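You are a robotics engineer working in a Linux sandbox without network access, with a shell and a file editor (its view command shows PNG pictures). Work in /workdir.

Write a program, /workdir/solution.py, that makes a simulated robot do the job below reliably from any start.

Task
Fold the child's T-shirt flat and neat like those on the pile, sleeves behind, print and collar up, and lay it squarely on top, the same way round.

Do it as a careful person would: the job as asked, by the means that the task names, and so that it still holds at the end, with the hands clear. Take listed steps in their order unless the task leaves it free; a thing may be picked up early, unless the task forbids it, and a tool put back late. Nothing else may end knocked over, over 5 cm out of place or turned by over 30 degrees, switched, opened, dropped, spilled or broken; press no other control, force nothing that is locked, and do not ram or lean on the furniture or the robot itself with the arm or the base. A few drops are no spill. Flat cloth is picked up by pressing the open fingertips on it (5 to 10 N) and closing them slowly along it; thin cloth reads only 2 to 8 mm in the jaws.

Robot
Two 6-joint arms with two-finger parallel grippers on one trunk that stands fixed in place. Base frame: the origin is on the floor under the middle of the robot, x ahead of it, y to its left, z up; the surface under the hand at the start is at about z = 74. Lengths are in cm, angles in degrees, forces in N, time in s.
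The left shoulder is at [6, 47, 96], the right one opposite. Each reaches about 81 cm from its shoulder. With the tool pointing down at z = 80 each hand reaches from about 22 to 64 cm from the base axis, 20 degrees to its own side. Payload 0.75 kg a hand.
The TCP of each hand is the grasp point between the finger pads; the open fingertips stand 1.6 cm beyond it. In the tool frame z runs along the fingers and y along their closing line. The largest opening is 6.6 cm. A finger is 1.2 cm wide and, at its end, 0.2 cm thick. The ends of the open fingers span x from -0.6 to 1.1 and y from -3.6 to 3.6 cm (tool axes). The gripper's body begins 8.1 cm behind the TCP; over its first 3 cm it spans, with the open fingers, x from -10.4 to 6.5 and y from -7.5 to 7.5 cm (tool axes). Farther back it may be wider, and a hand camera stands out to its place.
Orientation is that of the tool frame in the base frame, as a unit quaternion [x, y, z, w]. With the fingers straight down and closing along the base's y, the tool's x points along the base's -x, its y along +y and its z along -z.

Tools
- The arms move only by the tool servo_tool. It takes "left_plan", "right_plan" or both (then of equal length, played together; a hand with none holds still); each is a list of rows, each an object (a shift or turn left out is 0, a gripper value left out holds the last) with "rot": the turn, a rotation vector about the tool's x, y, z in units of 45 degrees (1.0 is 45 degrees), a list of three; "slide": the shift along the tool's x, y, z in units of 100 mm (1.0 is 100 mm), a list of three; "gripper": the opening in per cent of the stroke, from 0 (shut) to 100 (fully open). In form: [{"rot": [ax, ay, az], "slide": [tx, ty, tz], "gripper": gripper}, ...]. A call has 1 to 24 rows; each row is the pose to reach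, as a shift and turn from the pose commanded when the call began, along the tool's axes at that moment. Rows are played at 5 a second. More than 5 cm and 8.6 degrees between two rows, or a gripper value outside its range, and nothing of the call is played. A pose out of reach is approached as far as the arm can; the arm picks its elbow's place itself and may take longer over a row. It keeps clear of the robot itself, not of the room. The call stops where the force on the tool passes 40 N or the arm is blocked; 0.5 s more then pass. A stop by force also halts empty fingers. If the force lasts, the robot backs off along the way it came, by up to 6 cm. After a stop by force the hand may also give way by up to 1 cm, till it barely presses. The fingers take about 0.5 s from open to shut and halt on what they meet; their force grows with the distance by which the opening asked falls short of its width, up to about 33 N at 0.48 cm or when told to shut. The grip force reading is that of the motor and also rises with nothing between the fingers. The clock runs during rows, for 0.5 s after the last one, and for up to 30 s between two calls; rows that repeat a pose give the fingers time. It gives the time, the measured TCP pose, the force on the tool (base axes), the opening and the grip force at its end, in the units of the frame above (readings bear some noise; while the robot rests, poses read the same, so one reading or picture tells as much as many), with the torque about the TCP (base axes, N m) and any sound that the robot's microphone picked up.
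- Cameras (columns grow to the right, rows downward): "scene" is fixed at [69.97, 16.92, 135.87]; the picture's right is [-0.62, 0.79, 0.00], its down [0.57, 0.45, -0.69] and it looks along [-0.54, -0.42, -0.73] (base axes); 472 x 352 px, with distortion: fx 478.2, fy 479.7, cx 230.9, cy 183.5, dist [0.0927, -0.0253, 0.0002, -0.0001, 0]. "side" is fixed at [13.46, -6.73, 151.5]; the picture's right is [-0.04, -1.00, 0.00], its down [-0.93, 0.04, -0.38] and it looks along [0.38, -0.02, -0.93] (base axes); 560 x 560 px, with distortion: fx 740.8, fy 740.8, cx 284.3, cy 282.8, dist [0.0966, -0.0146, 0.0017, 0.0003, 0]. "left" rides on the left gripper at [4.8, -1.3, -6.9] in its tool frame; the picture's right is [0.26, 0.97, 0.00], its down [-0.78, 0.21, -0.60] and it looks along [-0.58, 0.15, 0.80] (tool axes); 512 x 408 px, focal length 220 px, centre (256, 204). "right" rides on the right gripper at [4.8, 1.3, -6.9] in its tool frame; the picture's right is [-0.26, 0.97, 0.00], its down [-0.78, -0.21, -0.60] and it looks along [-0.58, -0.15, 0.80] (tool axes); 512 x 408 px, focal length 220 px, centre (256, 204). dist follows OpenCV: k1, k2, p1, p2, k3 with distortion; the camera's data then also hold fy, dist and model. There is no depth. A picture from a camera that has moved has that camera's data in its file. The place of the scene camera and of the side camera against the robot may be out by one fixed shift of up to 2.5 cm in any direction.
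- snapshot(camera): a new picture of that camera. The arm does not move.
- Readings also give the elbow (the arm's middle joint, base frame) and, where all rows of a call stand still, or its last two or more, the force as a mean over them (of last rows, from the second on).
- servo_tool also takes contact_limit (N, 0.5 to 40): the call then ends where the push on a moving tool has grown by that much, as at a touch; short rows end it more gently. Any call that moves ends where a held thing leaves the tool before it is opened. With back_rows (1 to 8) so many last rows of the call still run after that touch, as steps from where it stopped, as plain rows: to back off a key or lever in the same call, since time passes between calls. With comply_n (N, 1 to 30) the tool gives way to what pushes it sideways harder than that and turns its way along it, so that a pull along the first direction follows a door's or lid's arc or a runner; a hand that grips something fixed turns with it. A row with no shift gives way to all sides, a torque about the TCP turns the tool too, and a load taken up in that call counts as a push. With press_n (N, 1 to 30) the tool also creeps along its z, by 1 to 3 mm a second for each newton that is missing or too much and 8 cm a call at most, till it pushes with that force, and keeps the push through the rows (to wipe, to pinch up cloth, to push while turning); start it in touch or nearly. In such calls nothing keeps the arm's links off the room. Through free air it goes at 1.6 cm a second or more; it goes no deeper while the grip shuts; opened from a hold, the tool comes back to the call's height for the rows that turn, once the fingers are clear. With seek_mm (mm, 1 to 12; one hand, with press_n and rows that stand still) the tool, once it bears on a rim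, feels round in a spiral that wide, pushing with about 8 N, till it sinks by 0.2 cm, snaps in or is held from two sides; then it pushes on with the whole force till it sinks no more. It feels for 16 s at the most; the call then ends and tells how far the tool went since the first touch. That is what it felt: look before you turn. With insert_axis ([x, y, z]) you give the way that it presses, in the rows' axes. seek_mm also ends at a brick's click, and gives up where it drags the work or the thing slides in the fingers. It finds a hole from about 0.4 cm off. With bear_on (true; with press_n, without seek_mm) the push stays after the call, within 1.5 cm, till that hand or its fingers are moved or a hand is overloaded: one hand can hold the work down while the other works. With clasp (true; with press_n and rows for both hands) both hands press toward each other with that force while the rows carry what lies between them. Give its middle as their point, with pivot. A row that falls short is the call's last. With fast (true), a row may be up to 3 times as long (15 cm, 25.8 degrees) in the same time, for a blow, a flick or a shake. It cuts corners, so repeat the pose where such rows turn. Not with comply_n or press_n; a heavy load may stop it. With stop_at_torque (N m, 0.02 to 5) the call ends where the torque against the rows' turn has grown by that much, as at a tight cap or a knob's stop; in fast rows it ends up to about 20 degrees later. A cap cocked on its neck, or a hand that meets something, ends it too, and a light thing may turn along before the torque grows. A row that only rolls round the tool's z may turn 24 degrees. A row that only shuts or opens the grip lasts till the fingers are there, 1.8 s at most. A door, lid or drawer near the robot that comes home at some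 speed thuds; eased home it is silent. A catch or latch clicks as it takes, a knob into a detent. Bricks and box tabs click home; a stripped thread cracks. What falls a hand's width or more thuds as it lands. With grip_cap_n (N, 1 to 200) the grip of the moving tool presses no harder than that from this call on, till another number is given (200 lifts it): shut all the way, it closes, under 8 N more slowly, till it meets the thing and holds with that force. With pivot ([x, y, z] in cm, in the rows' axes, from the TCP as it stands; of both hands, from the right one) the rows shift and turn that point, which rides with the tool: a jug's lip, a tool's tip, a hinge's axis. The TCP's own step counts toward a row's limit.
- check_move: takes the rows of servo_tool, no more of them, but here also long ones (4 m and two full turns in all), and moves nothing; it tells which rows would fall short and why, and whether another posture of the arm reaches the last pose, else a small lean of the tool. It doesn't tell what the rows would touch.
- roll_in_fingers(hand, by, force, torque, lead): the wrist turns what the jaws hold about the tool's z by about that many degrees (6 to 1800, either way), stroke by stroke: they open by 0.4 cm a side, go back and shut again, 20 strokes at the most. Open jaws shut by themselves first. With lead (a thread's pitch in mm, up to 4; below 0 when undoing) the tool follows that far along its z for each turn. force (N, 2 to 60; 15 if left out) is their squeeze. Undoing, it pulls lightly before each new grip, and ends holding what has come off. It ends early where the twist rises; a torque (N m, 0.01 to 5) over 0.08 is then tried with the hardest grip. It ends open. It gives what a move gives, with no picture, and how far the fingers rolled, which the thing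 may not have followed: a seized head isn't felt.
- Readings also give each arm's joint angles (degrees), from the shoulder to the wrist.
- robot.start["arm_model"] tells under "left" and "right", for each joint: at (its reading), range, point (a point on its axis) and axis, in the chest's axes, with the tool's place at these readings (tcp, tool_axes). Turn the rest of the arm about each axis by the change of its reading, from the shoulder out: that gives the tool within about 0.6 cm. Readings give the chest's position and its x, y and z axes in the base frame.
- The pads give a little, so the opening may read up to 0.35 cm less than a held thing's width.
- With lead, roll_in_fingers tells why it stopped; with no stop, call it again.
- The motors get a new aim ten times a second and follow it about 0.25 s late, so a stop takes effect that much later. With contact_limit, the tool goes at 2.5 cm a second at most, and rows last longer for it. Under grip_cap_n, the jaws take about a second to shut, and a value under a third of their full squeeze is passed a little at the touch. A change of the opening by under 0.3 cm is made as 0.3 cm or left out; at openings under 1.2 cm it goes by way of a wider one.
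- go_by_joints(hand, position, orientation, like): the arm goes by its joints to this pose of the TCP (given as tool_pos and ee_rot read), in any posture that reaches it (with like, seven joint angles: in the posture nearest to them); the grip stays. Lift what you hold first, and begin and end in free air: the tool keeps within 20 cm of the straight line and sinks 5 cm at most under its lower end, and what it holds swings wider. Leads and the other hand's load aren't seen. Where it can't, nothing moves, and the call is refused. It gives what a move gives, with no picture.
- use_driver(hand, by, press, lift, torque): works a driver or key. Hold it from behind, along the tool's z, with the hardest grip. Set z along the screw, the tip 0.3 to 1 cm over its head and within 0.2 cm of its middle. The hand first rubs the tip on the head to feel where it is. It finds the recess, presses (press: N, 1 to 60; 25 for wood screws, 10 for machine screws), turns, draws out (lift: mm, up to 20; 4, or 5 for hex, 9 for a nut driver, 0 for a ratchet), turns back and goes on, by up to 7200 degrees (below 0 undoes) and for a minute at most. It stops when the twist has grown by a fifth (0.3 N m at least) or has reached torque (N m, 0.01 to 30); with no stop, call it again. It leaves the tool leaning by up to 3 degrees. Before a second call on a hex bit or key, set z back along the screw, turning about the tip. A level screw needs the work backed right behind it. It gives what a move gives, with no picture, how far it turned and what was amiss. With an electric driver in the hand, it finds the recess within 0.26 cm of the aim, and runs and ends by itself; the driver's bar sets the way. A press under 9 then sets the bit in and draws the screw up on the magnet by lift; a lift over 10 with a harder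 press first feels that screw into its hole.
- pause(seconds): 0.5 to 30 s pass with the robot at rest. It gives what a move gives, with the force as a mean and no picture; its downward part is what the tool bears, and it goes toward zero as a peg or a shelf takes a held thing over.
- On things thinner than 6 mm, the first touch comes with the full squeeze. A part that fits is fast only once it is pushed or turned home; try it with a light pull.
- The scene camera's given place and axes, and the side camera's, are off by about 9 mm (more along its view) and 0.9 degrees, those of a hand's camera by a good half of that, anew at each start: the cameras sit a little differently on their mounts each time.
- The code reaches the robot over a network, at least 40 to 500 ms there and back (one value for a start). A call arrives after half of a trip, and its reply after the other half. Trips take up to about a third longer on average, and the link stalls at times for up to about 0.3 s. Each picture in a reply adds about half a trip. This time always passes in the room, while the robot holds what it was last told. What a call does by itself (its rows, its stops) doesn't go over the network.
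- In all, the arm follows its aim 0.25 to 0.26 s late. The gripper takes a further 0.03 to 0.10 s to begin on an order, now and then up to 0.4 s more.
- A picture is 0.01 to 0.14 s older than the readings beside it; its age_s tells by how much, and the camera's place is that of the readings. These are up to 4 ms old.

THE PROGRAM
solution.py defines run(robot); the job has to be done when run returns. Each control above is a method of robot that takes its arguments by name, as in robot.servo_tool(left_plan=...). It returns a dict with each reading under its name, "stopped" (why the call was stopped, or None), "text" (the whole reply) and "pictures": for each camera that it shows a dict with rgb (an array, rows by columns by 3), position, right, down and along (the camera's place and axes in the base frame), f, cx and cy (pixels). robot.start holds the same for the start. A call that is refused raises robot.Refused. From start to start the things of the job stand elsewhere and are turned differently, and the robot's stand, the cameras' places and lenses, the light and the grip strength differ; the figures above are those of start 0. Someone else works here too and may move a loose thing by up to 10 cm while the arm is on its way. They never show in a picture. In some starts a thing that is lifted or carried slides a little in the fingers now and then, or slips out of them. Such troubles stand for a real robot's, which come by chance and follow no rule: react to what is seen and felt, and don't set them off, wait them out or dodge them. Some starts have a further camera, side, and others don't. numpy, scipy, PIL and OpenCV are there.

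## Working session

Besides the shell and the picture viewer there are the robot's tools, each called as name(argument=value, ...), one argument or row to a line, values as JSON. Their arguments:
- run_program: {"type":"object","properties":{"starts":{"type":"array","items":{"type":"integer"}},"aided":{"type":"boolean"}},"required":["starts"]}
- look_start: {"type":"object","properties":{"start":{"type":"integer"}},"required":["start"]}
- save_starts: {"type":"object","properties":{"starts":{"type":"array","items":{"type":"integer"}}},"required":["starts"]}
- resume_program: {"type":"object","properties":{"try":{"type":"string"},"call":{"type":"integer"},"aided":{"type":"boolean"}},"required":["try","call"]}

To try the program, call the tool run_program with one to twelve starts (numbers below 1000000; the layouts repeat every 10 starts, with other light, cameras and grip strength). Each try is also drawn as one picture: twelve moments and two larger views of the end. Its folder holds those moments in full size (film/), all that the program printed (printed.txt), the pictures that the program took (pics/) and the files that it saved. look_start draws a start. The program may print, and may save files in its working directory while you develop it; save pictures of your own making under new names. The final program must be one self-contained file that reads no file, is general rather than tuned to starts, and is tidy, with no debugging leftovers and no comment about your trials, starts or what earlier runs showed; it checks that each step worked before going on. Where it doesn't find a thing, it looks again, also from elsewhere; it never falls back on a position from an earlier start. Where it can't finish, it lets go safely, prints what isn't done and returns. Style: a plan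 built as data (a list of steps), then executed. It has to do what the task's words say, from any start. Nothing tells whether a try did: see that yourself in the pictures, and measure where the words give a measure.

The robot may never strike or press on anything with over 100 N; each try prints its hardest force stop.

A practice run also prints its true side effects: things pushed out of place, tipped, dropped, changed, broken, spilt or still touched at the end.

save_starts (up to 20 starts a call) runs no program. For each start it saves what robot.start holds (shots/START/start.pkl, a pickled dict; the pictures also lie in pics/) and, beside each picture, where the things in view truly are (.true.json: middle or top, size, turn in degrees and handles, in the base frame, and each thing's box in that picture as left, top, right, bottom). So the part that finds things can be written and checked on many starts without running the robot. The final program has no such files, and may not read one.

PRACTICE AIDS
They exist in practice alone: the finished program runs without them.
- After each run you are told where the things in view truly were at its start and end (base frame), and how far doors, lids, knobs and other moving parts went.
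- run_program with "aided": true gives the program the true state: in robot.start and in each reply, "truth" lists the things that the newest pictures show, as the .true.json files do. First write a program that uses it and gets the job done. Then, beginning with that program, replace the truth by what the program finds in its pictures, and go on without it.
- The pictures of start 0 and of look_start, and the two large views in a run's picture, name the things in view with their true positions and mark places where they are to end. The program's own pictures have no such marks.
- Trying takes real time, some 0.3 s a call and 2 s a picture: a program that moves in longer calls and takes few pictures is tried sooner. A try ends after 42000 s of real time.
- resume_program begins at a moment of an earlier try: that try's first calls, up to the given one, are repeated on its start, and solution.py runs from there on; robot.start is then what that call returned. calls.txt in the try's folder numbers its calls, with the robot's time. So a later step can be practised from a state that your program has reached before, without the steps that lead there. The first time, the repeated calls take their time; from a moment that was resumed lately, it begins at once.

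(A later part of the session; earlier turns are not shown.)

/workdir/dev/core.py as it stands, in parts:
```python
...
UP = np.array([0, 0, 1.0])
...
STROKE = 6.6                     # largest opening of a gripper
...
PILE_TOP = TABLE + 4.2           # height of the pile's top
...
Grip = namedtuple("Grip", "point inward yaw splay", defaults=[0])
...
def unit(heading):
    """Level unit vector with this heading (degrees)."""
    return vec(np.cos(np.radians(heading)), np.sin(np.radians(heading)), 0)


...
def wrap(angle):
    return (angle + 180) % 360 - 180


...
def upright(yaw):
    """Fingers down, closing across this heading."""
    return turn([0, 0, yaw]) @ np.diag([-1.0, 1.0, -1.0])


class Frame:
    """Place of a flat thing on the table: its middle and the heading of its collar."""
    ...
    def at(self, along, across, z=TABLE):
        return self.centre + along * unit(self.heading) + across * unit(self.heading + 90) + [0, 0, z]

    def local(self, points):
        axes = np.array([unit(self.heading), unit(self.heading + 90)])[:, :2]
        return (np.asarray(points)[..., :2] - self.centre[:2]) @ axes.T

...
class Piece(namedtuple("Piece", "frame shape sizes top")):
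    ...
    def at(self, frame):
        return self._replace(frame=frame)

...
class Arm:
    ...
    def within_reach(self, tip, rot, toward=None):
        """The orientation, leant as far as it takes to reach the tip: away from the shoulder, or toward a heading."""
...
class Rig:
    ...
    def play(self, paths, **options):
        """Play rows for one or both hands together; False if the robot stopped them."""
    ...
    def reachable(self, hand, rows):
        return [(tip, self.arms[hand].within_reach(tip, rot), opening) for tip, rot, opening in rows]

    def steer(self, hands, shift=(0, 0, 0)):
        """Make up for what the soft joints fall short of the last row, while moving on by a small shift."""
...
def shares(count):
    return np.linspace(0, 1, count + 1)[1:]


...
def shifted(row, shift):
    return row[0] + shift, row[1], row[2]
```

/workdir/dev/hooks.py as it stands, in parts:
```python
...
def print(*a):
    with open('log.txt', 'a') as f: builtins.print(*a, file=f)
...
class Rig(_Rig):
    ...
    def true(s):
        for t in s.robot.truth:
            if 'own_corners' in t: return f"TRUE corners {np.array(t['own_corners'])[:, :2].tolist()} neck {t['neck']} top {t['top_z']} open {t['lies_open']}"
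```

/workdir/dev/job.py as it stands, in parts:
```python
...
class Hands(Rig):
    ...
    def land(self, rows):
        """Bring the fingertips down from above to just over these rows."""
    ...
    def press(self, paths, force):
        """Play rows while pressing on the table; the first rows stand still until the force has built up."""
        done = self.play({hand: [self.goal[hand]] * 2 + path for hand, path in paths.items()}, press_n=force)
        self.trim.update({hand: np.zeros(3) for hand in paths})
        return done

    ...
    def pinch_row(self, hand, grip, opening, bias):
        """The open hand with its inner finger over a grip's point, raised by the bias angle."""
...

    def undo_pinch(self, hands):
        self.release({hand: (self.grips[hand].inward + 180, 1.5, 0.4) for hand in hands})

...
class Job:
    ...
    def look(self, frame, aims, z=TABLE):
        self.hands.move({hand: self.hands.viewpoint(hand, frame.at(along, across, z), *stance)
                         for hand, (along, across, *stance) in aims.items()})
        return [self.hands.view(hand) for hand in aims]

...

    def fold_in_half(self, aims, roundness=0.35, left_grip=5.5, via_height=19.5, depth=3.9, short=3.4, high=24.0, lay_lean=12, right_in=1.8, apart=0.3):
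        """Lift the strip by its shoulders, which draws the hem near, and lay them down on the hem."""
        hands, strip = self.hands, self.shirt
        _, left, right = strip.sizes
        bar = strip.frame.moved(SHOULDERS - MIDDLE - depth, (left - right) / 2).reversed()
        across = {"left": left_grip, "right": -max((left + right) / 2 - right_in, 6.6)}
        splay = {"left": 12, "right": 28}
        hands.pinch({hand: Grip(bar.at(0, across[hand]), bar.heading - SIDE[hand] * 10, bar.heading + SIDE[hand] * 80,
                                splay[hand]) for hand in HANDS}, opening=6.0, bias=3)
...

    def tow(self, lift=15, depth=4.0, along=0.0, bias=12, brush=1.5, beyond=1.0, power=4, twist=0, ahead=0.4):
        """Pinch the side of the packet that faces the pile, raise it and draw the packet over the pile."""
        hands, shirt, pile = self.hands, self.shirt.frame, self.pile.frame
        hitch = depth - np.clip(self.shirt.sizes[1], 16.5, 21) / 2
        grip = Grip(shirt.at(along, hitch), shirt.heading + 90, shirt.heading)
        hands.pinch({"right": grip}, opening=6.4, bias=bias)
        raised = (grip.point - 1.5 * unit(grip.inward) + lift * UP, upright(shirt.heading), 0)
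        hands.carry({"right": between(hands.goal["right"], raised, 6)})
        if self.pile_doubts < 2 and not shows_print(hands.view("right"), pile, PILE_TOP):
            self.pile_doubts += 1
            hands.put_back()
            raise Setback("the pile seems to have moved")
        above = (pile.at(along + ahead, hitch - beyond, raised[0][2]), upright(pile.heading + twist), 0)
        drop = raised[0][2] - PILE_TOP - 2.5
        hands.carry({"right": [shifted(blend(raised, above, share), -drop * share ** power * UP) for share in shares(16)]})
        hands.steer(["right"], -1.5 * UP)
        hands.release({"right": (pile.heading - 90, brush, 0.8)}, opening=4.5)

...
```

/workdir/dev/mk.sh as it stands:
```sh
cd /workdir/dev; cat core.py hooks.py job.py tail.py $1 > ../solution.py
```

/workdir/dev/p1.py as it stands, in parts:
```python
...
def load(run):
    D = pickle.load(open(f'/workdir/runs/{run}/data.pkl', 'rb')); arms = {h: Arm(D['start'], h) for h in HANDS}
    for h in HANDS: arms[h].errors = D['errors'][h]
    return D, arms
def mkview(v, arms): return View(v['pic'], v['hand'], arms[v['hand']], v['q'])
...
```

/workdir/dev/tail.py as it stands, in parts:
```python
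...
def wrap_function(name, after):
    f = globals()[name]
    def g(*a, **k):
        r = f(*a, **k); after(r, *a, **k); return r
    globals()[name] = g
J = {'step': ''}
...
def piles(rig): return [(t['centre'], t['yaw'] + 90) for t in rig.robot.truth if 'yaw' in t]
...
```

```bash
cd /workdir/dev && cat p1.py && cat > pm.py <<'E'
import sys, re
from p1 import *
np.set_printoptions(precision=1, suppress=True, linewidth=220, sign=' ')
for run in sys.argv[1:]:
    D, arms = load(run); seq = {}
    for v in D['views']:
        p = sorted([t for t in v['truth'] if 'yaw' in t], key=lambda t: -t['centre'][2])
        if p: seq[v['tag']] = p
    a = seq.get('pile look'); fr = Frame(*a[0]['centre'][:2], a[0]['yaw'] + 90)
    out = run[4:].ljust(9)
    for tag in ('pile look', 'tow release', 'final look', 'laid look'):
        if tag in seq: out += ' | ' + tag[:4] + ' ' + ' '.join(str(np.r_[fr.local(np.array(t['centre'])), wrap(t['yaw'] + 90 - fr.heading)]) for t in seq[tag])
    print(out)
E
python3 pm.py $(cd ../runs; ls -d 011_* 012_*); grep -n "tow" ../runs/012_start32/log.txt | cut -c1-260
```

```text
import pickle, sys
from core import *
def load(run):
    D = pickle.load(open(f'/workdir/runs/{run}/data.pkl', 'rb')); arms = {h: Arm(D['start'], h) for h in HANDS}
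    for h in HANDS: arms[h].errors = D['errors'][h]
    return D, arms
def mkview(v, arms): return View(v['pic'], v['hand'], arms[v['hand']], v['q'])
def true_pile(v):
    t = max([t for t in v['truth'] if 'yaw' in t], key=lambda t: t['centre'][2]); return Frame(*t['centre'][:2], t['yaw'] + 90)
def ortho(view, fr, z, al=(-17, 17), ac=(-15, 15), step=0.1):
    return view.sample(view.rgb, grid(fr, al, ac, z, step))[::-1, ::-1].astype(np.uint8).copy()
if __name__ == '__main__':
    rows = []
    for k in (10, 11, 15, 18):
        D, arms = load(f'007_start{k}'); vs = [v for v in D['views'] if v['tag'] == 'pile']; row = [cv2.resize(vs[1]['pic']['rgb'], (427, 340))]
        for v in vs:
            im = ortho(mkview(v, arms), true_pile(v), 78.2); cv2.rectangle(im, (150 - 94, 170 - 114), (150 + 94, 170 + 114), (255, 0, 0), 1); row.append(im)
        rows.append(np.hstack(row))
    cv2.imwrite('/workdir/v/a.png', np.vstack(rows)[..., ::-1])
start20   | pile [ 0.  0.  0.] [ 1.3  0.9 -3. ] | tow  [ 0.  0.  0.] [ 1.3  0.9 -3. ] | fina [ 0.  0.  0.] [ 1.3  0.9 -3. ] | laid [ 0.  0.  0.] [ 1.3  0.9 -3. ]
start21   | pile [ 0.  0.  0.] [ 0.7  0.7 -3. ] | tow  [ 0.  0.  0.] [ 0.7  0.7 -3. ] | fina [ 0.  0.  0.] [ 0.7  0.7 -3. ] | laid [ 0.  0.  0.] [ 0.7  0.7 -3. ]
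start22   | pile [ 0.  0.  0.] [ 0.9  0.4 -3. ] | tow  [ 0.  0.  0.] [ 0.9  0.4 -3. ] | fina [ 0.  0.  0.] [ 0.9  0.4 -3. ] | laid [ 0.  0.  0.] [ 0.9  0.4 -3. ]
start23   | pile [ 0.  0.  0.] [ 1.   0.1 -3. ] | tow  [ 0.  0.  0.] [ 1.   0.1 -3. ] | fina [ 0.  0.  0.] [ 1.   0.1 -3. ] | laid [ 0.  0.  0.] [ 1.   0.1 -3. ]
start24   | pile [ 0.  0.  0.] [ 0.7  0.1 -3. ] | tow  [ 0.  0.  0.] [ 0.7  0.1 -3. ] | fina [ 0.  0.  0.] [ 0.7  0.1 -3. ] | laid [ 0.  0.  0.] [ 0.7  0.1 -3. ]
start25   | pile [ 0.  0.  0.] [ 0.9  0.4 -2. ] | tow  [ 0.  0.  0.] [ 0.9  0.4 -2. ] | fina [ 0.  0.  0.] [ 0.9  0.4 -2. ] | laid [ 0.  0.  0.] [ 0.9  0.4 -2. ]
start26   | pile [ 0.  0.  0.] [ 1.1  0.7 -3. ] | tow  [ 0.  0.  0.] [ 1.1  0.7 -3. ] | fina [ 0.  0.  0.] [ 1.1  0.7 -3. ] | laid [ 0.  0.  0.] [ 1.1  0.7 -3. ]
start27   | pile [ 0.  0.  0.] [ 0.9  0.2 -3. ] | tow  [ 0.  0.  0.] [ 0.9  0.2 -3. ] | fina [ 0.  0.  0.] [ 0.9  0.2 -3. ] | laid [ 0.  0.  0.] [ 0.9  0.2 -3. ]
start28   | pile [ 0.  0.  0.] [ 1.   0.2 -3. ] | tow  [ 0.  0.  0.] [ 1.   0.2 -3. ] | fina [ 0.  0.  0.] [ 1.   0.2 -3. ] | laid [ 0.  0.  0.] [ 1.   0.2 -3. ]
start29   | pile [ 0.  0.  0.] [ 1.2  0.8 -3. ] | tow  [ 0.  0.  0.] [ 1.2  0.8 -3. ] | fina [ 0.  0.  0.] [ 1.2  0.8 -3. ] | laid [ 0.  0.  0.] [ 1.2  0.8 -3. ]
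start31   | pile [ 0.  0.  0.] [ 0.7  0.7 -3. ] | tow  [ 0.  0.  0.] [ 0.7  0.7 -3. ] | fina [ 0.  0.  0.] [ 0.7  0.7 -3. ] | laid [ 0.  0.  0.] [ 0.7  0.7 -3. ]
start35   | pile [ 0.  0.  0.] [ 0.9  0.4 -2. ] | tow  [ 0.  0.  0.] [ 0.9  0.4 -2. ] | fina [ 0.  0.  0.] [ 0.9  0.4 -2. ] | laid [ 0.  0.  0.] [ 0.9  0.4 -2. ]
start30   | pile [ 0.  0.  0.] [ 1.3  0.9 -3. ] | tow  [ 0.  0.  0.] [ 1.3  0.9 -3. ] | fina [ 0.  0.  0.] [ 1.3  0.9 -3. ] | laid [-0.  -0.1  0. ] [ 1.3  0.9 -3. ]
start32   | pile [ 0.  0.  0.] [ 0.9  0.4 -3. ] | tow  [ 0.3 -1.3  4. ] [ 0.9 -0.  -2. ] | fina [ 0.3 -1.3  4. ] [ 0.9 -0.  -2. ] | laid [ 0.2 -1.3  4. ] [ 0.9 -0.  -2. ]
start33   | pile [ 0.  0.  0.] [ 1.   0.1 -3. ] | tow  [ 0.  0.  0.] [ 1.   0.1 -3. ] | fina [ 0.  0.  0.] [ 1.   0.1 -3. ] | laid [ 0.  0.  0.] [ 1.   0.1 -3. ]
start34   | pile [ 0.  0.  0.] [ 0.7  0.1 -3. ] | tow  [ 0.  0.  0.] [ 0.7  0.1 -3. ] | fina [ 0.  0.  0.] [ 0.7  0.1 -3. ] | laid [-0.  -0.1  0. ] [ 0.7  0.1 -3. ]
start36   | pile [ 0.  0.  0.] [ 1.1  0.7 -3. ] | tow  [ 0.1 -1.2  4. ] [ 1.1  0.3 -2. ] | fina [ 0.1 -1.2  4. ] [ 1.1  0.3 -2. ] | laid [-0.  -1.2  4. ] [ 1.1  0.3 -2. ]
start37   | pile [ 0.  0.  0.] | tow  [ 0.  0.  0.] | fina [ 0.  0.  0.] | laid [-0.  -0.1  0. ]
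start38   | pile [ 0.  0.  0.] [ 1.   0.2 -3. ] | tow  [ 0.  0.  0.] [ 1.   0.2 -3. ] | fina [ 0.  0.  0.] [ 1.   0.2 -3. ] | laid [ 0.  0.  0.] [ 1.   0.2 -3. ]
start39   | pile [ 0.  0.  0.] [ 1.2  0.8 -3. ] | tow  [ 0.  0.  0.] [ 1.2  0.8 -3. ] | fina [ 0.  0.  0.] [ 1.2  0.8 -3. ] | laid [ 0.  0.  0.] [ 1.2  0.8 -3. ]
start40   | pile [ 0.  0.  0.] | fina [ 0.  0.  0.] | laid [-0.  -0.1 -1. ]
start41   | pile [ 0.  0.  0.] [ 0.7  0.7 -3. ] | tow  [ 0.  0.  0.] [ 0.7  0.7 -3. ] | fina [ 0.  0.  0.] [ 0.7  0.7 -3. ] | laid [ 0.  0.  0.] [ 0.7  0.7 -3. ]
start45   | pile [ 0.  0.  0.] [ 0.9  0.4 -2. ] | tow  [ 0.  0.  0.] [ 0.9  0.4 -2. ] | fina [ 0.  0.  0.] [ 0.9  0.4 -2. ] | laid [ 0.  0.  0.] [ 0.9  0.4 -2. ]
start51   | pile [ 0.  0.  0.] [ 0.7  0.7 -3. ] | tow  [ 0.  0.  0.] [ 0.7  0.7 -3. ] | fina [ 0.  0.  0.] [ 0.7  0.7 -3. ] | laid [ 0.  0.  0.] [ 0.7  0.7 -3. ]
9:LAYOUT 2 {'half': {'left_grip': 4.8}, 'tow': {'along': -1.2, 'power': 2}, 'stroke': ((-6, -6.5), (-2.5, -0.5), 0.0, 3)}
99:[107] tow pinch t=175.5 real=8 | r p=[ 45. -14.3 82.9] e=[-0.5 0.6 1.2] re=[ 0.6 -0.4 0.3] F=[1.7, 0.8, 4.1] w=6.6 g=0.1
100:COMPARE tow pinch 0 0 0.55
101:FIT tow pinch guess (49.1, -7.2) h -16.7 -> (50.1, -6.9) h -17.1 [] TRUE corners [[57.5, -7.2], [55.2, -13.2], [52.8, -3.4], [52.1, -11.7]] neck [59.1, -9.6, 74.2] top 77.2 open 0.27
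102:[109] tow pinch t=177.2 real=4 | r p=[ 45.1 -14.2 78. ] e=[-0.5 0.7 1.4] re=[ 0.8 -0.3 0.3] F=[2.3, 0.7, 4.5] w=6.6 g=0.1
103:[110] tow pinch t=178.4 real=18 | r p=[ 45.5 -15. 74.9] e=[-0. -0.1 -0.1] re=[ 0.8 -0.1 0.1] F=[0.1, 0.2, 4.4] w=6.6 g=0.1
104:[111] tow pinch t=181.8 real=154 press | r p=[ 47.1 -12. 74.8] e=[ 0.5 -0.5 0.3] re=[ 0.8 -0.9 -0.6] F=[-9.5, -10.0, 9.5] w=0.48 g=30.5
105:PINCH tow pinch True {'right': 0.48}
106:[113] tow carry t=184.1 real=72 | r p=[ 45.2 -13.1 88. ] e=[-0.9 0.2 -1. ] re=[-0.6 1.2 -0.4] F=[1.8, 1.5, -7.6] w=0.48 g=31.0
108:[115] tow carry t=188.6 real=105 | r p=[ 39.8 -37. 80.7] e=[-0.8 0.8 0. ] re=[0.6 1.2 0.2] F=[10.7, 3.6, -4.7] w=0.48 g=30.8
109:[116] tow carry t=189.8 real=43 | r p=[ 40.5 -37.8 79.8] e=[-0.1 0. 0.6] re=[0.8 0.4 0.1] F=[-7.6, 0.0, 3.9] w=0.48 g=31.3
110:RELEASE tow release TRUE corners [[51.0, -28.8], [48.4, -35.8], [45.8, -26.8], [45.8, -34.3]] neck [52.0, -32.4, 78.3] top 82.0 open 0.26
111:[118] tow release t=192.9 real=115 | r p=[ 39. -41.7 87. ] e=[-0.5 -0.3 -0. ] re=[ 0.6 1.1 -0. ] F=[0.4, 1.0, -7.2] w=4.49 g=0.0
```

```bash
cd /workdir/dev && cat ed.py && cp job.py job12.py && python3 - <<'E'
s = open('job.py').read()
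s = s.replace("roundness=0.35, left_grip=5.5, via_height=19.5, depth=3.9, short=3.4,", "roundness=0.35, left_grip=5.0, via_height=19.5, depth=4.3, short=3.8,")
s = s.replace("along=0.0, bias=12, brush=1.5, beyond=1.0, power=4, twist=0, ahead=0.4):", "along=1.0, bias=12, brush=2.0, beyond=1.0, power=4, twist=0, ahead=0.0, creep=0.0):")
s = s.replace("hitch - beyond, raised[0][2])", "hitch - beyond + creep, raised[0][2])")
s = s.replace("""        hands.steer(["right"], -1.5 * UP)
""", """        hands.steer(["right"], -1.5 * UP - creep * unit(pile.heading + 90))
""")
s = s.replace('''    def undo_pinch(self, hands):''', '''    def spread(self, hand, grip, opening, force):
        """Smooth a ridge that lies between the fingers: the inner finger holds the cloth, the outer one draws it out."""
        self.land({hand: self.pinch_row(hand, grip, opening, 0)})
        tip, rot, _ = self.goal[hand]
        gaps = (opening, *np.linspace(opening, STROKE, 6), STROKE)
        self.press({hand: [(tip - unit(grip.inward) * (gap - opening) * 0.65, rot, gap) for gap in gaps]}, force)
        self.play({hand: self.reachable(hand, [shifted(self.goal[hand], height * UP) for height in (2, 4.5, 8)])})

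    def undo_pinch(self, hands):''')
open('job.py', 'w').write(s)
E
cat > v13.py <<'E'
def V(stroke=None, **tow): return dict(tow=tow, stroke=stroke)
A = ('spread', (-3.4, -1.2), 45, 4.2, 3); B = ('spread', (-3.2, -2.6), 20, 4.2, 3); C = ('spread', (-3.4, -1.2), 45, 4.2, 1.5); S = ('stroke', (-7, -5), (-2.2, -1.2), 5.0, 3)
VAR = {0: V(A), 1: V(B, creep=2), 2: V(S, along=1.5, ahead=-0.3), 3: V(A, brush=3.2), 4: V(C, along=1.5, ahead=-0.3, brush=3.2, creep=2),
       5: V(S, power=3, beyond=1.3), 6: V(B, along=0.5, twist=-3, ahead=0.2), 7: V(A, along=1.5, power=3, ahead=-0.3),
       8: V(C, creep=3.5), 9: V(S, depth=3.0)}
wrap_function('shows_print', lambda r, *a: print("PRINT", r))
def extra(job):
    rig = job.hands; kind, (a, b), way, opening, force = VAR[J['layout']]['stroke']; pile = job.pile.frame; J['step'] = rig.tag = 'stroke'
    rig.watch = lambda views: True
    if kind == 'spread':
        rig.spread('right', Grip(pile.at(a, b, PILE_TOP + 1.8), pile.heading + way, pile.heading + way - 90), opening, force)
    else:
        da, db = way
        row = lambda s: (lambda tip: (tip, rig.arms['right'].within_reach(tip, upright(pile.heading + 35)), opening))(pile.at(a + s * da, b + s * db, PILE_TOP + 1.6))
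        rig.land({'right': row(0)}); rig.press({'right': [row(0)] * 3 + [row(s) for s in shares(5)]}, force)
        rig.play({'right': [shifted(rig.goal['right'], h * UP) for h in (2, 4.5, 8)]})
    J['step'] = 'laid'; job.look(pile, {"right": (0, -2, pile.heading + 90, 35)}, PILE_TOP); print("LAID", piles(rig), rig.true())
E
sh mk.sh v13.py && cat fake.py | head -70; timeout 550 python3 fake.py 0 1 2 3 4 5 6 7 8 9 2>&1 | tail -30
```

```text
class Ed:
    def __init__(s, f): s.f = f; s.s = open(f).read()
    def sub(s, a, b):
        assert s.s.count(a) == 1, (s.s.count(a), a)
        s.s = s.s.replace(a, b); open(s.f, 'w').write(s.s)
    def span(s, a, b, new): s.sub(s.s[s.s.index(a):s.s.index(b, s.s.index(a))], new)
"""kinematic stand-in: checks row limits, reach, hand spacing and the base plate"""
import sys, pickle, json, os, numpy as np, importlib.util
from scipy.spatial.transform import Rotation as Rot
sp = importlib.util.spec_from_file_location('sol', '/workdir/solution.py'); m = importlib.util.module_from_spec(sp); sp.loader.exec_module(m)
BODY = np.array([[x, y, z] for x, y in [(0, 7.5), (0, -7.5), (2.5, 7.5), (2.5, -7.5), (-2.5, 7.5), (-2.5, -7.5), (6.5, 1.5), (6.5, -1.5), (-10.4, 2.5), (-10.4, -2.5), (0, 0)] for z in (-8.1, -11.1, -15)])
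PILES = {0: (41.8, -45.9, -74), 1: (45.2, -32.6, -118), 2: (43.3, -32.3, -106), 3: (41.5, -40.5, -104), 4: (48.2, -34.6, -62), 5: (51.1, -56.3, -106), 6: (38.8, -52.4, -70), 7: (43.7, -50.4, -65), 8: (42.3, -28.5, -91), 9: (39.6, -35.3, -72)}
class Fake:
    class Refused(Exception): pass
    def __init__(s, k):
        s.start = pickle.load(open(f'/workdir/shots/{k}/start.pkl', 'rb')); s.start['truth'] = json.load(open(f'/workdir/shots/{k}/pics/000_side.true.json'))['things']
        s.st = dict(s.start); s.t = 0; s.truth = s.start['truth']; s.arms = {h: m.Arm(s.start, h) for h in m.HANDS}; s.seen = set()
    def snapshot(s, camera): return dict(pictures=s.start['pictures'], truth=s.truth)
    def warn(s, kind, *a):
        if (kind, s.t) not in s.seen: print('  ', kind, m.J['rig'].tag, *a)
        s.seen.add((kind, s.t))
    def servo_tool(s, **kw):
        base = {h: (np.array(s.st[h + '_tool_pos']), Rot.from_quat(s.st[h + '_ee_rot'])) for h in m.HANDS}; cur = dict(base)
        n = len(kw.get('left_plan') or kw['right_plan']); assert n <= 24
        for i in range(n):
            for h in m.HANDS:
                if h + '_plan' not in kw: continue
                r = kw[h + '_plan'][i]; p0, R0 = base[h]; pp, RR = cur[h]
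                p = p0 + R0.apply(np.array(r['slide']) * 10); R = R0 * Rot.from_rotvec(np.array(r['rot']) * 45, degrees=True); cur[h] = p, R
                d, a = np.linalg.norm(p - pp), np.degrees((R * RR.inv()).magnitude())
                if d > 5 or a > 8.6: s.warn('ROW', h, round(d, 1), round(a, 1), np.round(p))
                q = np.array(s.st[h + '_joint angles']); q[m.JOINTS] = s.arms[h].inverse(p + R.apply(m.TIP), R.as_matrix(), q[m.JOINTS])
                if abs(q[6]) > 170 or abs(q[5]) < 12 or q[3] < 25 or abs(q[4]) > 110: s.warn('JOINT', h, np.round(p), np.round(q))
                B = p + R.apply(BODY)
                if ((B[:, 0] < 18) & (B[:, 2] < 83.5)).any() or B[:, 2].min() < 76: s.warn('PLATE', h, np.round(p))
                s.st.update({h + '_joint angles': q.tolist(), h + '_tool_pos': p.tolist(), h + '_ee_rot': R.as_quat().tolist(), h + '_grip_width': max(0.3 if 'pinch' in m.J['rig'].tag or 'carry' in m.J['rig'].tag else 0, r['gripper'] * .066), h + '_force': [0, 0, 0]})
            Bs = [p + R.apply(BODY) for p, R in cur.values()]; d = np.linalg.norm(Bs[0][:, None] - Bs[1], axis=2).min()
            if d < 4.0: s.warn('CLOSE', round(d, 1), np.round(cur['left'][0]), np.round(cur['right'][0]))
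        s.t += n * .2 + .7; s.st.update(time_s=round(s.t, 1), stopped=None, text=''); return dict(s.st)
if __name__ == '__main__':
    os.makedirs('/tmp/f', exist_ok=True); os.chdir('/tmp/f'); from cal1 import frame as tframe
    for k in map(int, sys.argv[1:]):
        if os.path.exists('log.txt'): os.remove('log.txt')
        f = Fake(k); hem, u, v = tframe(f.truth); T = m.Frame(*(hem + 22.5 * u), m.heading_of(u))
        x, y, yaw = PILES[k % 10]; P = m.Frame(x, y, yaw + 90); m.J.pop('layout', 0)
        m.search = lambda v, p, *a, **k: (p.at(T if p.shape is m.shirt_shape else P), 0.8); m.calibrate = lambda *a: (T, [1] * 9); m.fit = lambda v, p, *a, **k: p
        m.compare = lambda *a: (0, 0, 1); m.shows_print = lambda *a: True
        print('start', k); m.run(f); print('  time', round(f.t), [l for l in open('log.txt') if l.startswith(('Giv', 'Try', 'The', 'Not'))])
start 0
  time 173 ['The shirt lies folded on the pile.\n']
start 1
  time 174 ['The shirt lies folded on the pile.\n']
start 2
  time 166 ['The shirt lies folded on the pile.\n']
start 3
  time 171 ['The shirt lies folded on the pile.\n']
start 4
  time 172 ['The shirt lies folded on the pile.\n']
start 5
  time 169 ['The shirt lies folded on the pile.\n']
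start 6
  time 176 ['The shirt lies folded on the pile.\n']
start 7
  time 174 ['The shirt lies folded on the pile.\n']
start 8
  time 171 ['The shirt lies folded on the pile.\n']
start 9
  time 168 ['The shirt lies folded on the pile.\n']
```

run_program(
  starts=[42,43,44,46,47,48,49,50,55,61,60,53],
  aided=true,
)

```text
start 42: the program ran to its end; ended at 177 s after 130 calls; force stops 0; side effects: none; picture: runs/013_start42/film.png
truly, at the start (base frame, cm): teal class t-shirt middle [48.4, 10.6, 74.2], its own corners (two of the hem, then the upper outer ends) [[26.3, -7.4, 74.2], [24.3, 25.8, 74.2], [58.4, 36.4, 74.3], [61.3, -14.0, 74.3]], the middle of its top edge [68.7, 11.7, 74.2], 100% lying open; folded class t-shirt middle [43.3, -32.3, 77.1], turned -106.0 degrees; folded class t-shirt middle [44.3, -32.2, 75.0], turned -109.0 degrees
truly, at the end (base frame, cm): teal class t-shirt middle [42.2, -31.8, 79.4], its own corners (two of the hem, then the upper outer ends) [[52.1, -31.3, 79.3], [48.3, -38.6, 79.0], [46.6, -29.0, 80.2], [46.7, -33.4, 78.7]], the middle of its top edge [52.3, -35.6, 78.3], 28% lying open; folded class t-shirt middle [43.3, -32.3, 77.1], turned -107.0 degrees; folded class t-shirt middle [44.3, -32.2, 75.0], turned -109.0 degrees

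start 43: the program ran to its end; ended at 189 s after 130 calls; force stops 0; side effects: none; picture: runs/013_start43/film.png
truly, at the start (base frame, cm): teal class t-shirt middle [45.1, 9.2, 74.2], its own corners (two of the hem, then the upper outer ends) [[24.0, -10.0, 74.2], [20.2, 23.1, 74.2], [53.7, 35.5, 74.3], [59.3, -14.6, 74.3]], the middle of its top edge [65.3, 11.4, 74.2], 100% lying open; folded class t-shirt middle [41.5, -40.5, 77.1], turned -104.0 degrees; folded class t-shirt middle [42.5, -40.6, 75.0], turned -107.0 degrees
truly, at the end (base frame, cm): teal class t-shirt middle [40.1, -42.3, 79.5], its own corners (two of the hem, then the upper outer ends) [[49.1, -41.8, 79.6], [46.6, -48.3, 78.9], [43.0, -40.3, 80.1], [44.1, -45.0, 78.7]], the middle of its top edge [50.7, -46.7, 78.3], 29% lying open; folded class t-shirt middle [41.5, -40.5, 77.1], turned -104.0 degrees; folded class t-shirt middle [42.5, -40.6, 75.0], turned -107.0 degrees

start 44: the program ran to its end; ended at 194 s after 130 calls; force stops 0; side effects: none; picture: runs/013_start44/film.png
truly, at the start (base frame, cm): teal class t-shirt middle [47.2, 14.1, 74.2], its own corners (two of the hem, then the upper outer ends) [[27.6, -6.6, 74.2], [21.3, 26.1, 74.2], [53.7, 41.1, 74.3], [63.2, -8.5, 74.3]], the middle of its top edge [67.1, 18.0, 74.2], 100% lying open; folded class t-shirt middle [48.2, -34.6, 77.1], turned -62.0 degrees; folded class t-shirt middle [48.8, -34.2, 75.0], turned -65.0 degrees
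truly, at the end (base frame, cm): teal class t-shirt middle [47.3, -33.7, 79.4], its own corners (two of the hem, then the upper outer ends) [[53.6, -26.0, 79.1], [57.6, -37.3, 79.0], [48.1, -29.7, 79.6], [51.3, -30.5, 78.7]], the middle of its top edge [58.0, -30.9, 78.3], 29% lying open; folded class t-shirt middle [48.2, -34.6, 77.1], turned -62.0 degrees; folded class t-shirt middle [48.8, -34.2, 75.0], turned -65.0 degrees

start 46: the program ran to its end; ended at 228 s after 130 calls; force stops 0; side effects: none; picture: runs/013_start46/film.png
truly, at the start (base frame, cm): teal class t-shirt middle [46.0, -8.2, 74.2], its own corners (two of the hem, then the upper outer ends) [[23.5, -25.7, 74.2], [22.3, 7.6, 74.2], [56.6, 17.5, 74.3], [58.4, -33.0, 74.3]], the middle of its top edge [66.3, -7.4, 74.2], 100% lying open; folded class t-shirt middle [38.8, -52.4, 77.1], turned -70.0 degrees; folded class t-shirt middle [39.6, -51.4, 75.0], turned -73.0 degrees
truly, at the end (base frame, cm): teal class t-shirt middle [37.3, -52.1, 79.2], its own corners (two of the hem, then the upper outer ends) [[45.1, -45.0, 79.0], [46.0, -55.5, 78.9], [40.4, -48.7, 79.8], [42.5, -52.4, 79.6]], the middle of its top edge [48.7, -51.1, 78.3], 31% lying open; folded class t-shirt middle [38.8, -52.4, 77.1], turned -70.0 degrees; folded class t-shirt middle [39.6, -51.4, 75.0], turned -73.0 degrees

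start 47: the program ran to its end; ended at 217 s after 130 calls; force stops 0; side effects: none; picture: runs/013_start47/film.png
truly, at the start (base frame, cm): teal class t-shirt middle [42.8, -4.4, 74.2], its own corners (two of the hem, then the upper outer ends) [[20.8, -22.5, 74.2], [18.6, 10.7, 74.2], [52.6, 21.6, 74.3], [55.9, -28.8, 74.3]], the middle of its top edge [63.0, -3.0, 74.2], 100% lying open; folded class t-shirt middle [43.7, -50.4, 77.1], turned -65.0 degrees; folded class t-shirt middle [44.4, -49.8, 75.0], turned -68.0 degrees
truly, at the end (base frame, cm): teal class t-shirt middle [42.7, -50.3, 79.3], its own corners (two of the hem, then the upper outer ends) [[48.8, -44.1, 79.1], [51.2, -52.0, 79.1], [44.6, -45.7, 79.5], [47.9, -47.6, 78.6]], the middle of its top edge [54.0, -47.8, 78.3], 30% lying open; folded class t-shirt middle [43.7, -50.4, 77.1], turned -65.0 degrees; folded class t-shirt middle [44.4, -49.8, 75.0], turned -68.0 degrees

start 48: the program ran to its end; ended at 183 s after 130 calls; force stops 0; side effects: none; picture: runs/013_start48/film.png
truly, at the start (base frame, cm): teal class t-shirt middle [48.7, 9.4, 74.2], its own corners (two of the hem, then the upper outer ends) [[22.2, -1.1, 74.2], [30.2, 31.2, 74.2], [65.9, 31.2, 74.3], [53.8, -17.8, 74.3]], the middle of its top edge [68.4, 4.6, 74.2], 100% lying open; folded class t-shirt middle [42.3, -28.5, 77.1], turned -91.0 degrees; folded class t-shirt middle [43.3, -28.3, 75.0], turned -94.0 degrees
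truly, at the end (base frame, cm): teal class t-shirt middle [40.9, -27.9, 79.3], its own corners (two of the hem, then the upper outer ends) [[49.5, -23.8, 79.1], [49.6, -33.1, 79.1], [43.7, -24.8, 79.5], [45.3, -30.7, 79.6]], the middle of its top edge [51.9, -30.2, 78.3], 30% lying open; folded class t-shirt middle [42.4, -29.0, 77.1], turned -91.0 degrees; folded class t-shirt middle [43.3, -28.3, 75.0], turned -94.0 degrees

start 49: the program ran to its end; ended at 240 s after 130 calls; force stops 0; side effects: none; picture: runs/013_start49/film.png
truly, at the start (base frame, cm): teal class t-shirt middle [43.3, 3.6, 74.2], its own corners (two of the hem, then the upper outer ends) [[20.5, -13.4, 74.2], [19.9, 19.9, 74.2], [54.4, 29.0, 74.3], [55.2, -21.4, 74.3]], the middle of its top edge [63.6, 4.0, 74.2], 100% lying open; folded class t-shirt middle [39.6, -35.3, 77.1], turned -72.0 degrees; folded class t-shirt middle [40.5, -34.2, 75.0], turned -75.0 degrees
truly, at the end (base frame, cm): teal class t-shirt middle [38.7, -35.2, 79.3], its own corners (two of the hem, then the upper outer ends) [[46.4, -29.9, 79.2], [47.4, -36.9, 79.1], [41.0, -30.4, 79.7], [44.4, -33.7, 78.6]], the middle of its top edge [49.7, -33.3, 78.3], 29% lying open; folded class t-shirt middle [39.6, -35.3, 77.1], turned -72.0 degrees; folded class t-shirt middle [40.5, -34.2, 75.0], turned -75.0 degrees

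start 50: the program ran to its end; ended at 70 s after 48 calls; force stops 0; side effects: none; picture: runs/013_start50/film.png
truly, at the start (base frame, cm): teal class t-shirt middle [42.6, -0.9, 74.2], its own corners (two of the hem, then the upper outer ends) [[20.0, -18.2, 74.2], [19.0, 15.1, 74.2], [53.3, 24.7, 74.3], [54.8, -25.7, 74.3]], the middle of its top edge [62.9, -0.3, 74.2], 100% lying open; folded class t-shirt middle [41.9, -45.9, 77.1], turned -74.0 degrees; folded class t-shirt middle [42.8, -44.7, 75.0], turned -77.0 degrees
truly, at the end (base frame, cm): teal class t-shirt middle [42.6, -0.9, 74.2], its own corners (two of the hem, then the upper outer ends) [[20.0, -18.2, 74.2], [19.0, 15.1, 74.2], [53.3, 24.7, 74.3], [54.8, -25.7, 74.3]], the middle of its top edge [62.9, -0.3, 74.2], 100% lying open; folded class t-shirt middle [41.9, -45.9, 77.1], turned -74.0 degrees; folded class t-shirt middle [42.8, -44.7, 75.0], turned -77.0 degrees

start 55: the program ran to its end; ended at 235 s after 134 calls; force stops 0; side effects: none; picture: runs/013_start55/film.png
truly, at the start (base frame, cm): teal class t-shirt middle [43.8, -12.1, 74.2], its own corners (two of the hem, then the upper outer ends) [[22.1, -30.6, 74.2], [19.4, 2.5, 74.2], [53.2, 13.9, 74.3], [57.3, -36.4, 74.3]], the middle of its top edge [64.0, -10.5, 74.2], 100% lying open; folded class t-shirt middle [51.1, -56.3, 77.1], turned -106.0 degrees; folded class t-shirt middle [52.1, -56.2, 75.0], turned -108.0 degrees
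truly, at the end (base frame, cm): teal class t-shirt middle [50.4, -56.2, 79.2], its own corners (two of the hem, then the upper outer ends) [[60.5, -54.6, 79.1], [55.9, -63.4, 79.1], [55.2, -54.5, 79.3], [52.9, -61.2, 79.0]], the middle of its top edge [60.3, -61.7, 78.3], 31% lying open; folded class t-shirt middle [51.1, -56.3, 77.1], turned -106.0 degrees; folded class t-shirt middle [52.1, -56.2, 75.0], turned -108.0 degrees

start 61: the program ran to its end; ended at 243 s after 130 calls; force stops 0; side effects: none; picture: runs/013_start61/film.png
truly, at the start (base frame, cm): teal class t-shirt middle [42.3, 14.7, 74.2], its own corners (two of the hem, then the upper outer ends) [[19.4, -2.3, 74.2], [18.9, 31.0, 74.2], [53.3, 40.1, 74.2], [54.2, -10.3, 74.3]], the middle of its top edge [62.6, 15.0, 74.2], 100% lying open; folded class t-shirt middle [45.2, -32.6, 77.1], turned -118.0 degrees; folded class t-shirt middle [46.1, -32.3, 75.0], turned -121.0 degrees
truly, at the end (base frame, cm): teal class t-shirt middle [43.9, -31.6, 79.4], its own corners (two of the hem, then the upper outer ends) [[53.5, -32.5, 79.2], [49.1, -39.2, 79.2], [48.5, -30.1, 79.8], [46.6, -35.5, 78.7]], the middle of its top edge [53.2, -38.2, 78.3], 29% lying open; folded class t-shirt middle [45.2, -32.6, 77.1], turned -118.0 degrees; folded class t-shirt middle [46.1, -32.3, 75.0], turned -121.0 degrees

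start 60: the program ran to its end; ended at 192 s after 130 calls; force stops 0; side effects: none; picture: runs/013_start60/film.png
truly, at the start (base frame, cm): teal class t-shirt middle [42.6, -0.9, 74.2], its own corners (two of the hem, then the upper outer ends) [[20.0, -18.2, 74.2], [19.0, 15.1, 74.2], [53.3, 24.7, 74.3], [54.8, -25.7, 74.3]], the middle of its top edge [62.9, -0.3, 74.2], 100% lying open; folded class t-shirt middle [41.9, -45.9, 77.1], turned -74.0 degrees; folded class t-shirt middle [42.8, -44.7, 75.0], turned -77.0 degrees
truly, at the end (base frame, cm): teal class t-shirt middle [41.0, -46.4, 79.4], its own corners (two of the hem, then the upper outer ends) [[48.3, -41.3, 79.1], [48.4, -48.2, 79.0], [44.0, -41.8, 80.1], [45.5, -46.3, 78.6]], the middle of its top edge [51.8, -43.7, 78.3], 28% lying open; folded class t-shirt middle [41.9, -45.9, 77.1], turned -74.0 degrees; folded class t-shirt middle [42.8, -44.7, 75.0], turned -77.0 degrees

start 53: the program ran to its end; ended at 189 s after 133 calls; force stops 0; side effects: none; picture: runs/013_start53/film.png
truly, at the start (base frame, cm): teal class t-shirt middle [45.1, 9.2, 74.2], its own corners (two of the hem, then the upper outer ends) [[24.0, -10.0, 74.2], [20.2, 23.1, 74.2], [53.7, 35.5, 74.3], [59.3, -14.6, 74.3]], the middle of its top edge [65.3, 11.4, 74.2], 100% lying open; folded class t-shirt middle [41.5, -40.5, 77.1], turned -104.0 degrees; folded class t-shirt middle [42.5, -40.6, 75.0], turned -107.0 degrees
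truly, at the end (base frame, cm): teal class t-shirt middle [40.7, -40.9, 79.4], its own corners (two of the hem, then the upper outer ends) [[51.3, -38.8, 79.2], [46.8, -47.9, 79.1], [44.7, -39.2, 79.7], [46.2, -41.8, 78.7]], the middle of its top edge [51.1, -44.6, 78.3], 28% lying open; folded class t-shirt middle [41.5, -40.5, 77.1], turned -104.0 degrees; folded class t-shirt middle [42.5, -40.6, 75.0], turned -107.0 degrees
```

```bash
cd /workdir/dev && cut -c1-330 ../runs/013_start50/log.txt | grep -v '^\[' ; R=$(cd ../runs; ls -d 013_*); python3 ev.py /tmp/a.png $R; T='laid look' python3 ev.py /tmp/b.png $R; python3 pm.py $(echo $R | sed 's/013_start50//')
```

```text
SEARCH (41.0, -49.0) h 15.0 0.66
SEARCH (51.0, -3.0) h -70.0 0.57
CAL (48.2, -1.5) h -66.6 [0.29 0.17 0.4  0.2  0.38 0.47 0.47 0.07 0.34 0.11] [-0.86  1.01 -0.79  1.25  3.06  1.29  0.03  0.48 -0.01  0.11 -0.29  0.06] [ 1.72 -1.84  1.97 -5.79 -1.68 -2.39  0.13 -0.18 -0.01  0.15 -0.44 -0.16] TRUE corners [[20.0, -18.2], [19.0, 15.1], [53.3, 24.7], [54.8, -25.7]] neck [62.9, -0.3, 74.2] top 75.0 
SEARCH (43.0, -52.0) h 90.0 0.5
SEARCH (49.0, -2.0) h -65.0 0.58
CAL (48.5, -3.4) h -63.0 [0.54 0.23 0.5  0.2  0.2  0.47 0.3  0.11 0.56 0.25] [-0.73  0.43 -0.44  2.69  2.06  0.57 -0.31  0.4  -0.05  0.19  0.1   0.16] [ 1.1  -1.05 -0.1  -3.41  1.12 -0.71 -0.99 -0.99 -0.1  -0.36  0.3  -0.48] TRUE corners [[20.0, -18.2], [19.0, 15.1], [53.3, 24.7], [54.8, -25.7]] neck [62.9, -0.3, 74.2] top 75.0 
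SEARCH (42.0, -50.0) h 90.0 0.55
SEARCH (48.0, -4.0) h 145.0 0.57
TEXT time_s: 58.6 / left_tool_pos: [28.37, -6.39, 92.49] / left_ee_rot: [-0.182, 0.975, -0.116, 0.048] / left_force: [3.7, -7.9, 3.1] / left_torque: [0.24, 0.22, 0.06] / left_grip_width: 6.61 / left_grasp_force: 0.0 / left_joint angles: [68.3, 38.4, 0.0, 59.2, -3.1, 68.3, 90.2] / left_elbow: [14.61, 25.4, 115.78] / left hand out
Trying again to find the shirt and the pile: an arm was stopped on its way.
FIT survey look guess (48.0, -4.0) h 145.0 -> (49.3, -4.8) h 142.4 [] TRUE corners [[20.0, -18.2], [19.0, 15.1], [53.3, 24.7], [54.8, -25.7]] neck [62.9, -0.3, 74.2] top 75.0 open 1.0
COMPARE survey look 49 89 0.89
SEARCH (42.0, -50.0) h 90.0 0.5
SEARCH (48.0, -4.0) h 145.0 0.57
FIT survey look guess (48.0, -4.0) h 145.0 -> (49.0, -4.7) h 142.1 [] TRUE corners [[20.0, -18.2], [19.0, 15.1], [53.3, 24.7], [54.8, -25.7]] neck [62.9, -0.3, 74.2] top 75.0 open 1.0
COMPARE survey look 52 68 0.88
Giving up: the shirt is out of shape or out of sight.
Not done: find the shirt and the pile; turn the shirt sideways; fold the near side in; draw the shirt nearer; fold the far side in; turn the collar toward the robot; fold the shirt in half; measure the pile; slide the shirt beside the pile; lay the shirt on the pile; make sure that it lies squarely.
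start42   along [-10.6  -9.4   9.5   8.6] across [-7.5 -8.6 10.   9.9] neck [ 9.9 -0.2] 0.1 hem [ 8.2  3.4  6.6 -4.7] cuffs [ 4.2 -0.1] top [4.5, 4.2] 3.9 
start43   along [-10.5  -8.8   9.2  10.2] across [ -8.8 -12.6   5.9   7.6] neck [10.4 -3.8] 0.1 hem [ 7.7  0.6  7.  -6.4] cuffs [ 0.5 -3.7] top [3.9, 3.9] 4.9 ['Giving up: the shirt does not lie neatly and squarely on the pile.']
start44   along [-10.1  -7.7   9.5   9.3] across [-6.1 -9.5 11.  11.5] neck [10.4 -1.3] 0.1 hem [ 8.8  5.1  7.  -6.8] cuffs [ 4.4  2.3] top [3.6, 3.2] 4.8 
start46   along [-10.6  -9.1   8.4   9.2] across [ -7.4 -10.6  10.2  12. ] neck [10.2 -1.7] 0.1 hem [ 8.5  4.8  6.  -5.5] cuffs [ 3.  -1.1] top [3.9, 3.8] 3.6 
start47   along [-10.4  -8.5   9.1   8.9] across [ -6.2 -10.5  10.3  11.8] neck [10.5 -1.7] 0.1 hem [ 7.3  3.6  6.2 -4.4] cuffs [ 4.   0.8] top [3.4, 3.4] 4.0 
start48   along [-10.9  -9.8   8.7   9. ] across [-6.7 -9.9 10.2 11.4] neck [ 9.6 -0.9] 0.1 hem [ 7.   5.3  7.3 -3.9] cuffs [ 4.2 -1.5] top [4.5, 4.3] 4.1 
start49   along [-10.4 -10.1   8.7  10.4] across [-7.5 -9.2  8.4 10.1] neck [10.3 -1.1] 0.1 hem [ 8.2  3.   6.9 -3.9] cuffs [ 4.3  0. ] top [3.5, 3.4] 3.7 
013_start50 no end ['Trying again to find the shirt and the pile: an arm was stopped on its way.', 'Giving up: the shirt is out of shape or out of sight.']
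start53   along [-10.5  -9.4   9.4  10.5] across [ -7.1 -10.8   7.1   9.4] neck [10.4 -1.5] 0.1 hem [ 9.1  4.   7.  -5.9] cuffs [ 2.1 -0.1] top [3.8, 3.8] 3.9 
start55   along [-9.9 -9.   9.5 10.9] across [ -7.6 -11.3   8.1  10.6] neck [10.9 -2.1] 0.1 hem [ 8.6  4.2  6.6 -5.4] cuffs [ 3.1 -4.1] top [6.2, 6.2, 4.1] 3.8 
start60   along [-10.4 -10.8  10.1  10.7] across [-8.4 -9.1  7.7  9.5] neck [10.1 -0.6] 0.1 hem [ 7.4  2.7  5.6 -4. ] cuffs [ 3.5 -1.4] top [3.8, 4.0] 3.9 
start61   along [-10.6 -10.9   9.3   7.5] across [ -7.9 -10.   10.4   8.7] neck [ 9.9 -1. ] 0.1 hem [ 7.4  4.   6.7 -3.9] cuffs [ 3.8 -1.9] top [5.0, 4.1] 4.5 
start42   along [-11.1 -10.2   8.9   8.4] across [-7.8 -9.1 10.2  9.3] neck [ 9.6 -0.5] 0.1 hem [ 8.1  3.5  6.6 -4.6] cuffs [ 4.1 -0.1] top [4.5, 4.2] 3.9 
start43   along [-11.   -9.    9.   10.2] across [ -9.2 -12.6   5.9   7.5] neck [10.4 -3.8] 0.1 hem [ 7.7  0.6  6.8 -6.3] cuffs [ 0.6 -3.7] top [3.9, 3.9] 4.8 ['Giving up: the shirt does not lie neatly and squarely on the pile.']
start44   along [-10.8  -7.9   9.4   9.2] across [-6.2 -9.4 11.1 11.4] neck [10.4 -1.3] 0.1 hem [ 8.8  5.1  7.  -6.8] cuffs [ 4.4  2.2] top [3.6, 3.2] 4.7 
start46   along [-11.7  -9.2   6.7   9.1] across [ -7.3 -10.8  10.2  12.3] neck [ 9.7 -2.2] 0.1 hem [ 8.5  4.8  5.7 -5.4] cuffs [ 2.9 -1.3] top [3.9, 3.8] 3.3 
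start47   along [-11.5  -9.5   8.6  11. ] across [ -6.8 -11.    7.5  11.1] neck [10.4 -2. ] 0.1 hem [ 7.3  3.6  6.1 -4.6] cuffs [ 3.9  0.8] top [3.4, 3.4] 3.3 
start48   along [-11.3 -10.3   8.4   8.9] across [-7.3 -9.9 10.3 11.1] neck [ 9.5 -1. ] 0.1 hem [ 7.   5.3  7.3 -4. ] cuffs [ 4.2 -1.6] top [4.5, 4.3] 3.9 
start49   along [-10.7 -10.4   8.7   8.7] across [-7.4 -9.4 10.1  9.6] neck [10.2 -1.2] 0.1 hem [ 8.1  3.   6.9 -3.9] cuffs [ 4.2  0. ] top [3.5, 3.4] 3.1 
013_start50 no end ['Trying again to find the shirt and the pile: an arm was stopped on its way.', 'Giving up: the shirt is out of shape or out of sight.']
start53   along [-10.6  -9.6   9.1  10.5] across [ -8.3 -10.7   7.    9.3] neck [10.3 -1.7] 0.1 hem [ 9.1  4.   6.9 -5.9] cuffs [ 2.  -0.1] top [3.8, 3.8] 3.4 
start55   along [-10.9  -9.2   8.3  10.9] across [ -7.8 -11.8   7.7  10.9] neck [10.3 -2.7] 0.1 hem [ 8.6  4.2  6.6 -5.5] cuffs [ 2.9 -4.2] top [6.2, 6.2, 4.1] 3.6 
start60   along [-11.1 -10.8   9.8  10.7] across [-8.4 -9.3  7.6  9.4] neck [10.1 -0.6] 0.1 hem [ 7.4  2.7  5.6 -4. ] cuffs [ 3.4 -1.4] top [3.8, 4.0] 3.5 
start61   along [-11.4 -11.    8.3   7.5] across [ -8.  -10.7  10.4   8.8] neck [ 9.7 -1.2] 0.1 hem [ 7.3  4.   6.5 -4. ] cuffs [ 3.8 -1.9] top [5.0, 4.1] 4.3 
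start42   | pile [ 0.  0.  0.] [ 0.9  0.4 -3. ] | tow  [ 0.  0.  0.] [ 0.9  0.4 -3. ] | fina [ 0.  0.  0.] [ 0.9  0.4 -3. ] | laid [ 0.  0. -1.] [ 0.9  0.4 -3. ]
start43   | pile [ 0.  0.  0.] [ 1.   0.1 -3. ] | tow  [ 0.  0.  0.] [ 1.   0.1 -3. ] | fina [ 0.  0.  0.] [ 1.   0.1 -3. ] | laid [ 0.  0.  0.] [ 1.   0.1 -3. ]
start44   | pile [ 0.  0.  0.] [ 0.7  0.1 -3. ] | tow  [ 0.  0.  0.] [ 0.7  0.1 -3. ] | fina [ 0.  0.  0.] [ 0.7  0.1 -3. ] | laid [ 0.  0.  0.] [ 0.7  0.1 -3. ]
start46   | pile [ 0.  0.  0.] [ 1.1  0.7 -3. ] | tow  [ 0.  0.  0.] [ 1.1  0.7 -3. ] | fina [ 0.  0.  0.] [ 1.1  0.7 -3. ] | laid [ 0.  0.  0.] [ 1.1  0.7 -3. ]
start47   | pile [ 0.  0.  0.] [ 0.9  0.2 -3. ] | tow  [ 0.  0.  0.] [ 0.9  0.2 -3. ] | fina [ 0.  0.  0.] [ 0.9  0.2 -3. ] | laid [ 0.  0.  0.] [ 0.9  0.2 -3. ]
start48   | pile [ 0.  0.  0.] [ 1.   0.2 -3. ] | tow  [ 0.1 -0.5  0. ] [ 1.   0.2 -3. ] | fina [ 0.1 -0.5  0. ] [ 1.   0.2 -3. ] | laid [ 0.1 -0.5  0. ] [ 1.   0.2 -3. ]
start49   | pile [ 0.  0.  0.] [ 1.2  0.8 -3. ] | tow  [ 0.  0.  0.] [ 1.2  0.8 -3. ] | fina [ 0.  0.  0.] [ 1.2  0.8 -3. ] | laid [ 0.  0.  0.] [ 1.2  0.8 -3. ]
start53   | pile [ 0.  0.  0.] [ 1.   0.1 -3. ] | tow  [ 0.  0.  0.] [ 1.   0.1 -3. ] | fina [ 0.  0.  0.] [ 1.   0.1 -3. ] | laid [ 0.  0.  0.] [ 1.   0.1 -3. ]
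start55   | pile [ 0.  0.  0.] [ 0.9  0.4 -2. ] | tow  [ 0.  0.  0.] [ 0.9  0.4 -2. ] | fina [ 0.  0.  0.] [ 0.9  0.4 -2. ] | laid [ 0.  0.  0.] [ 0.9  0.4 -2. ]
start60   | pile [ 0.  0.  0.] [ 1.2  0.9 -3. ] | tow  [ 0.  0.  0.] [ 1.2  0.9 -3. ] | fina [ 0.  0.  0.] [ 1.2  0.9 -3. ] | laid [ 0.  0.  0.] [ 1.2  0.9 -3. ]
start61   | pile [ 0.  0.  0.] [ 0.7  0.7 -3. ] | tow  [ 0.  0.  0.] [ 0.7  0.7 -3. ] | fina [ 0.  0.  0.] [ 0.7  0.7 -3. ] | laid [ 0.  0.  0.] [ 0.7  0.7 -3. ]
```

```bash
cd /workdir/dev && python3 - <<'E'
from p1 import *
D, arms = load('013_start50')
rows = []
for v in D['views'][:4]:
    V = mkview(v, arms); m = np.zeros_like(V.rgb); m[V.cloth] = (0, 200, 200); m[V.table] = (200, 120, 0)
    rows.append(np.vstack([cv2.resize(V.rgb, (384, 306)), cv2.resize(m, (384, 306))]))
cv2.imwrite('/tmp/c.png', np.hstack(rows)[..., ::-1])
a, b = cv2.imread('/tmp/a.png'), cv2.imread('/tmp/b.png'); cv2.imwrite('/tmp/ab.png', np.vstack([a[:320], b[:320], a[320:], b[320:]]))
E
```

```text
(no output)
```

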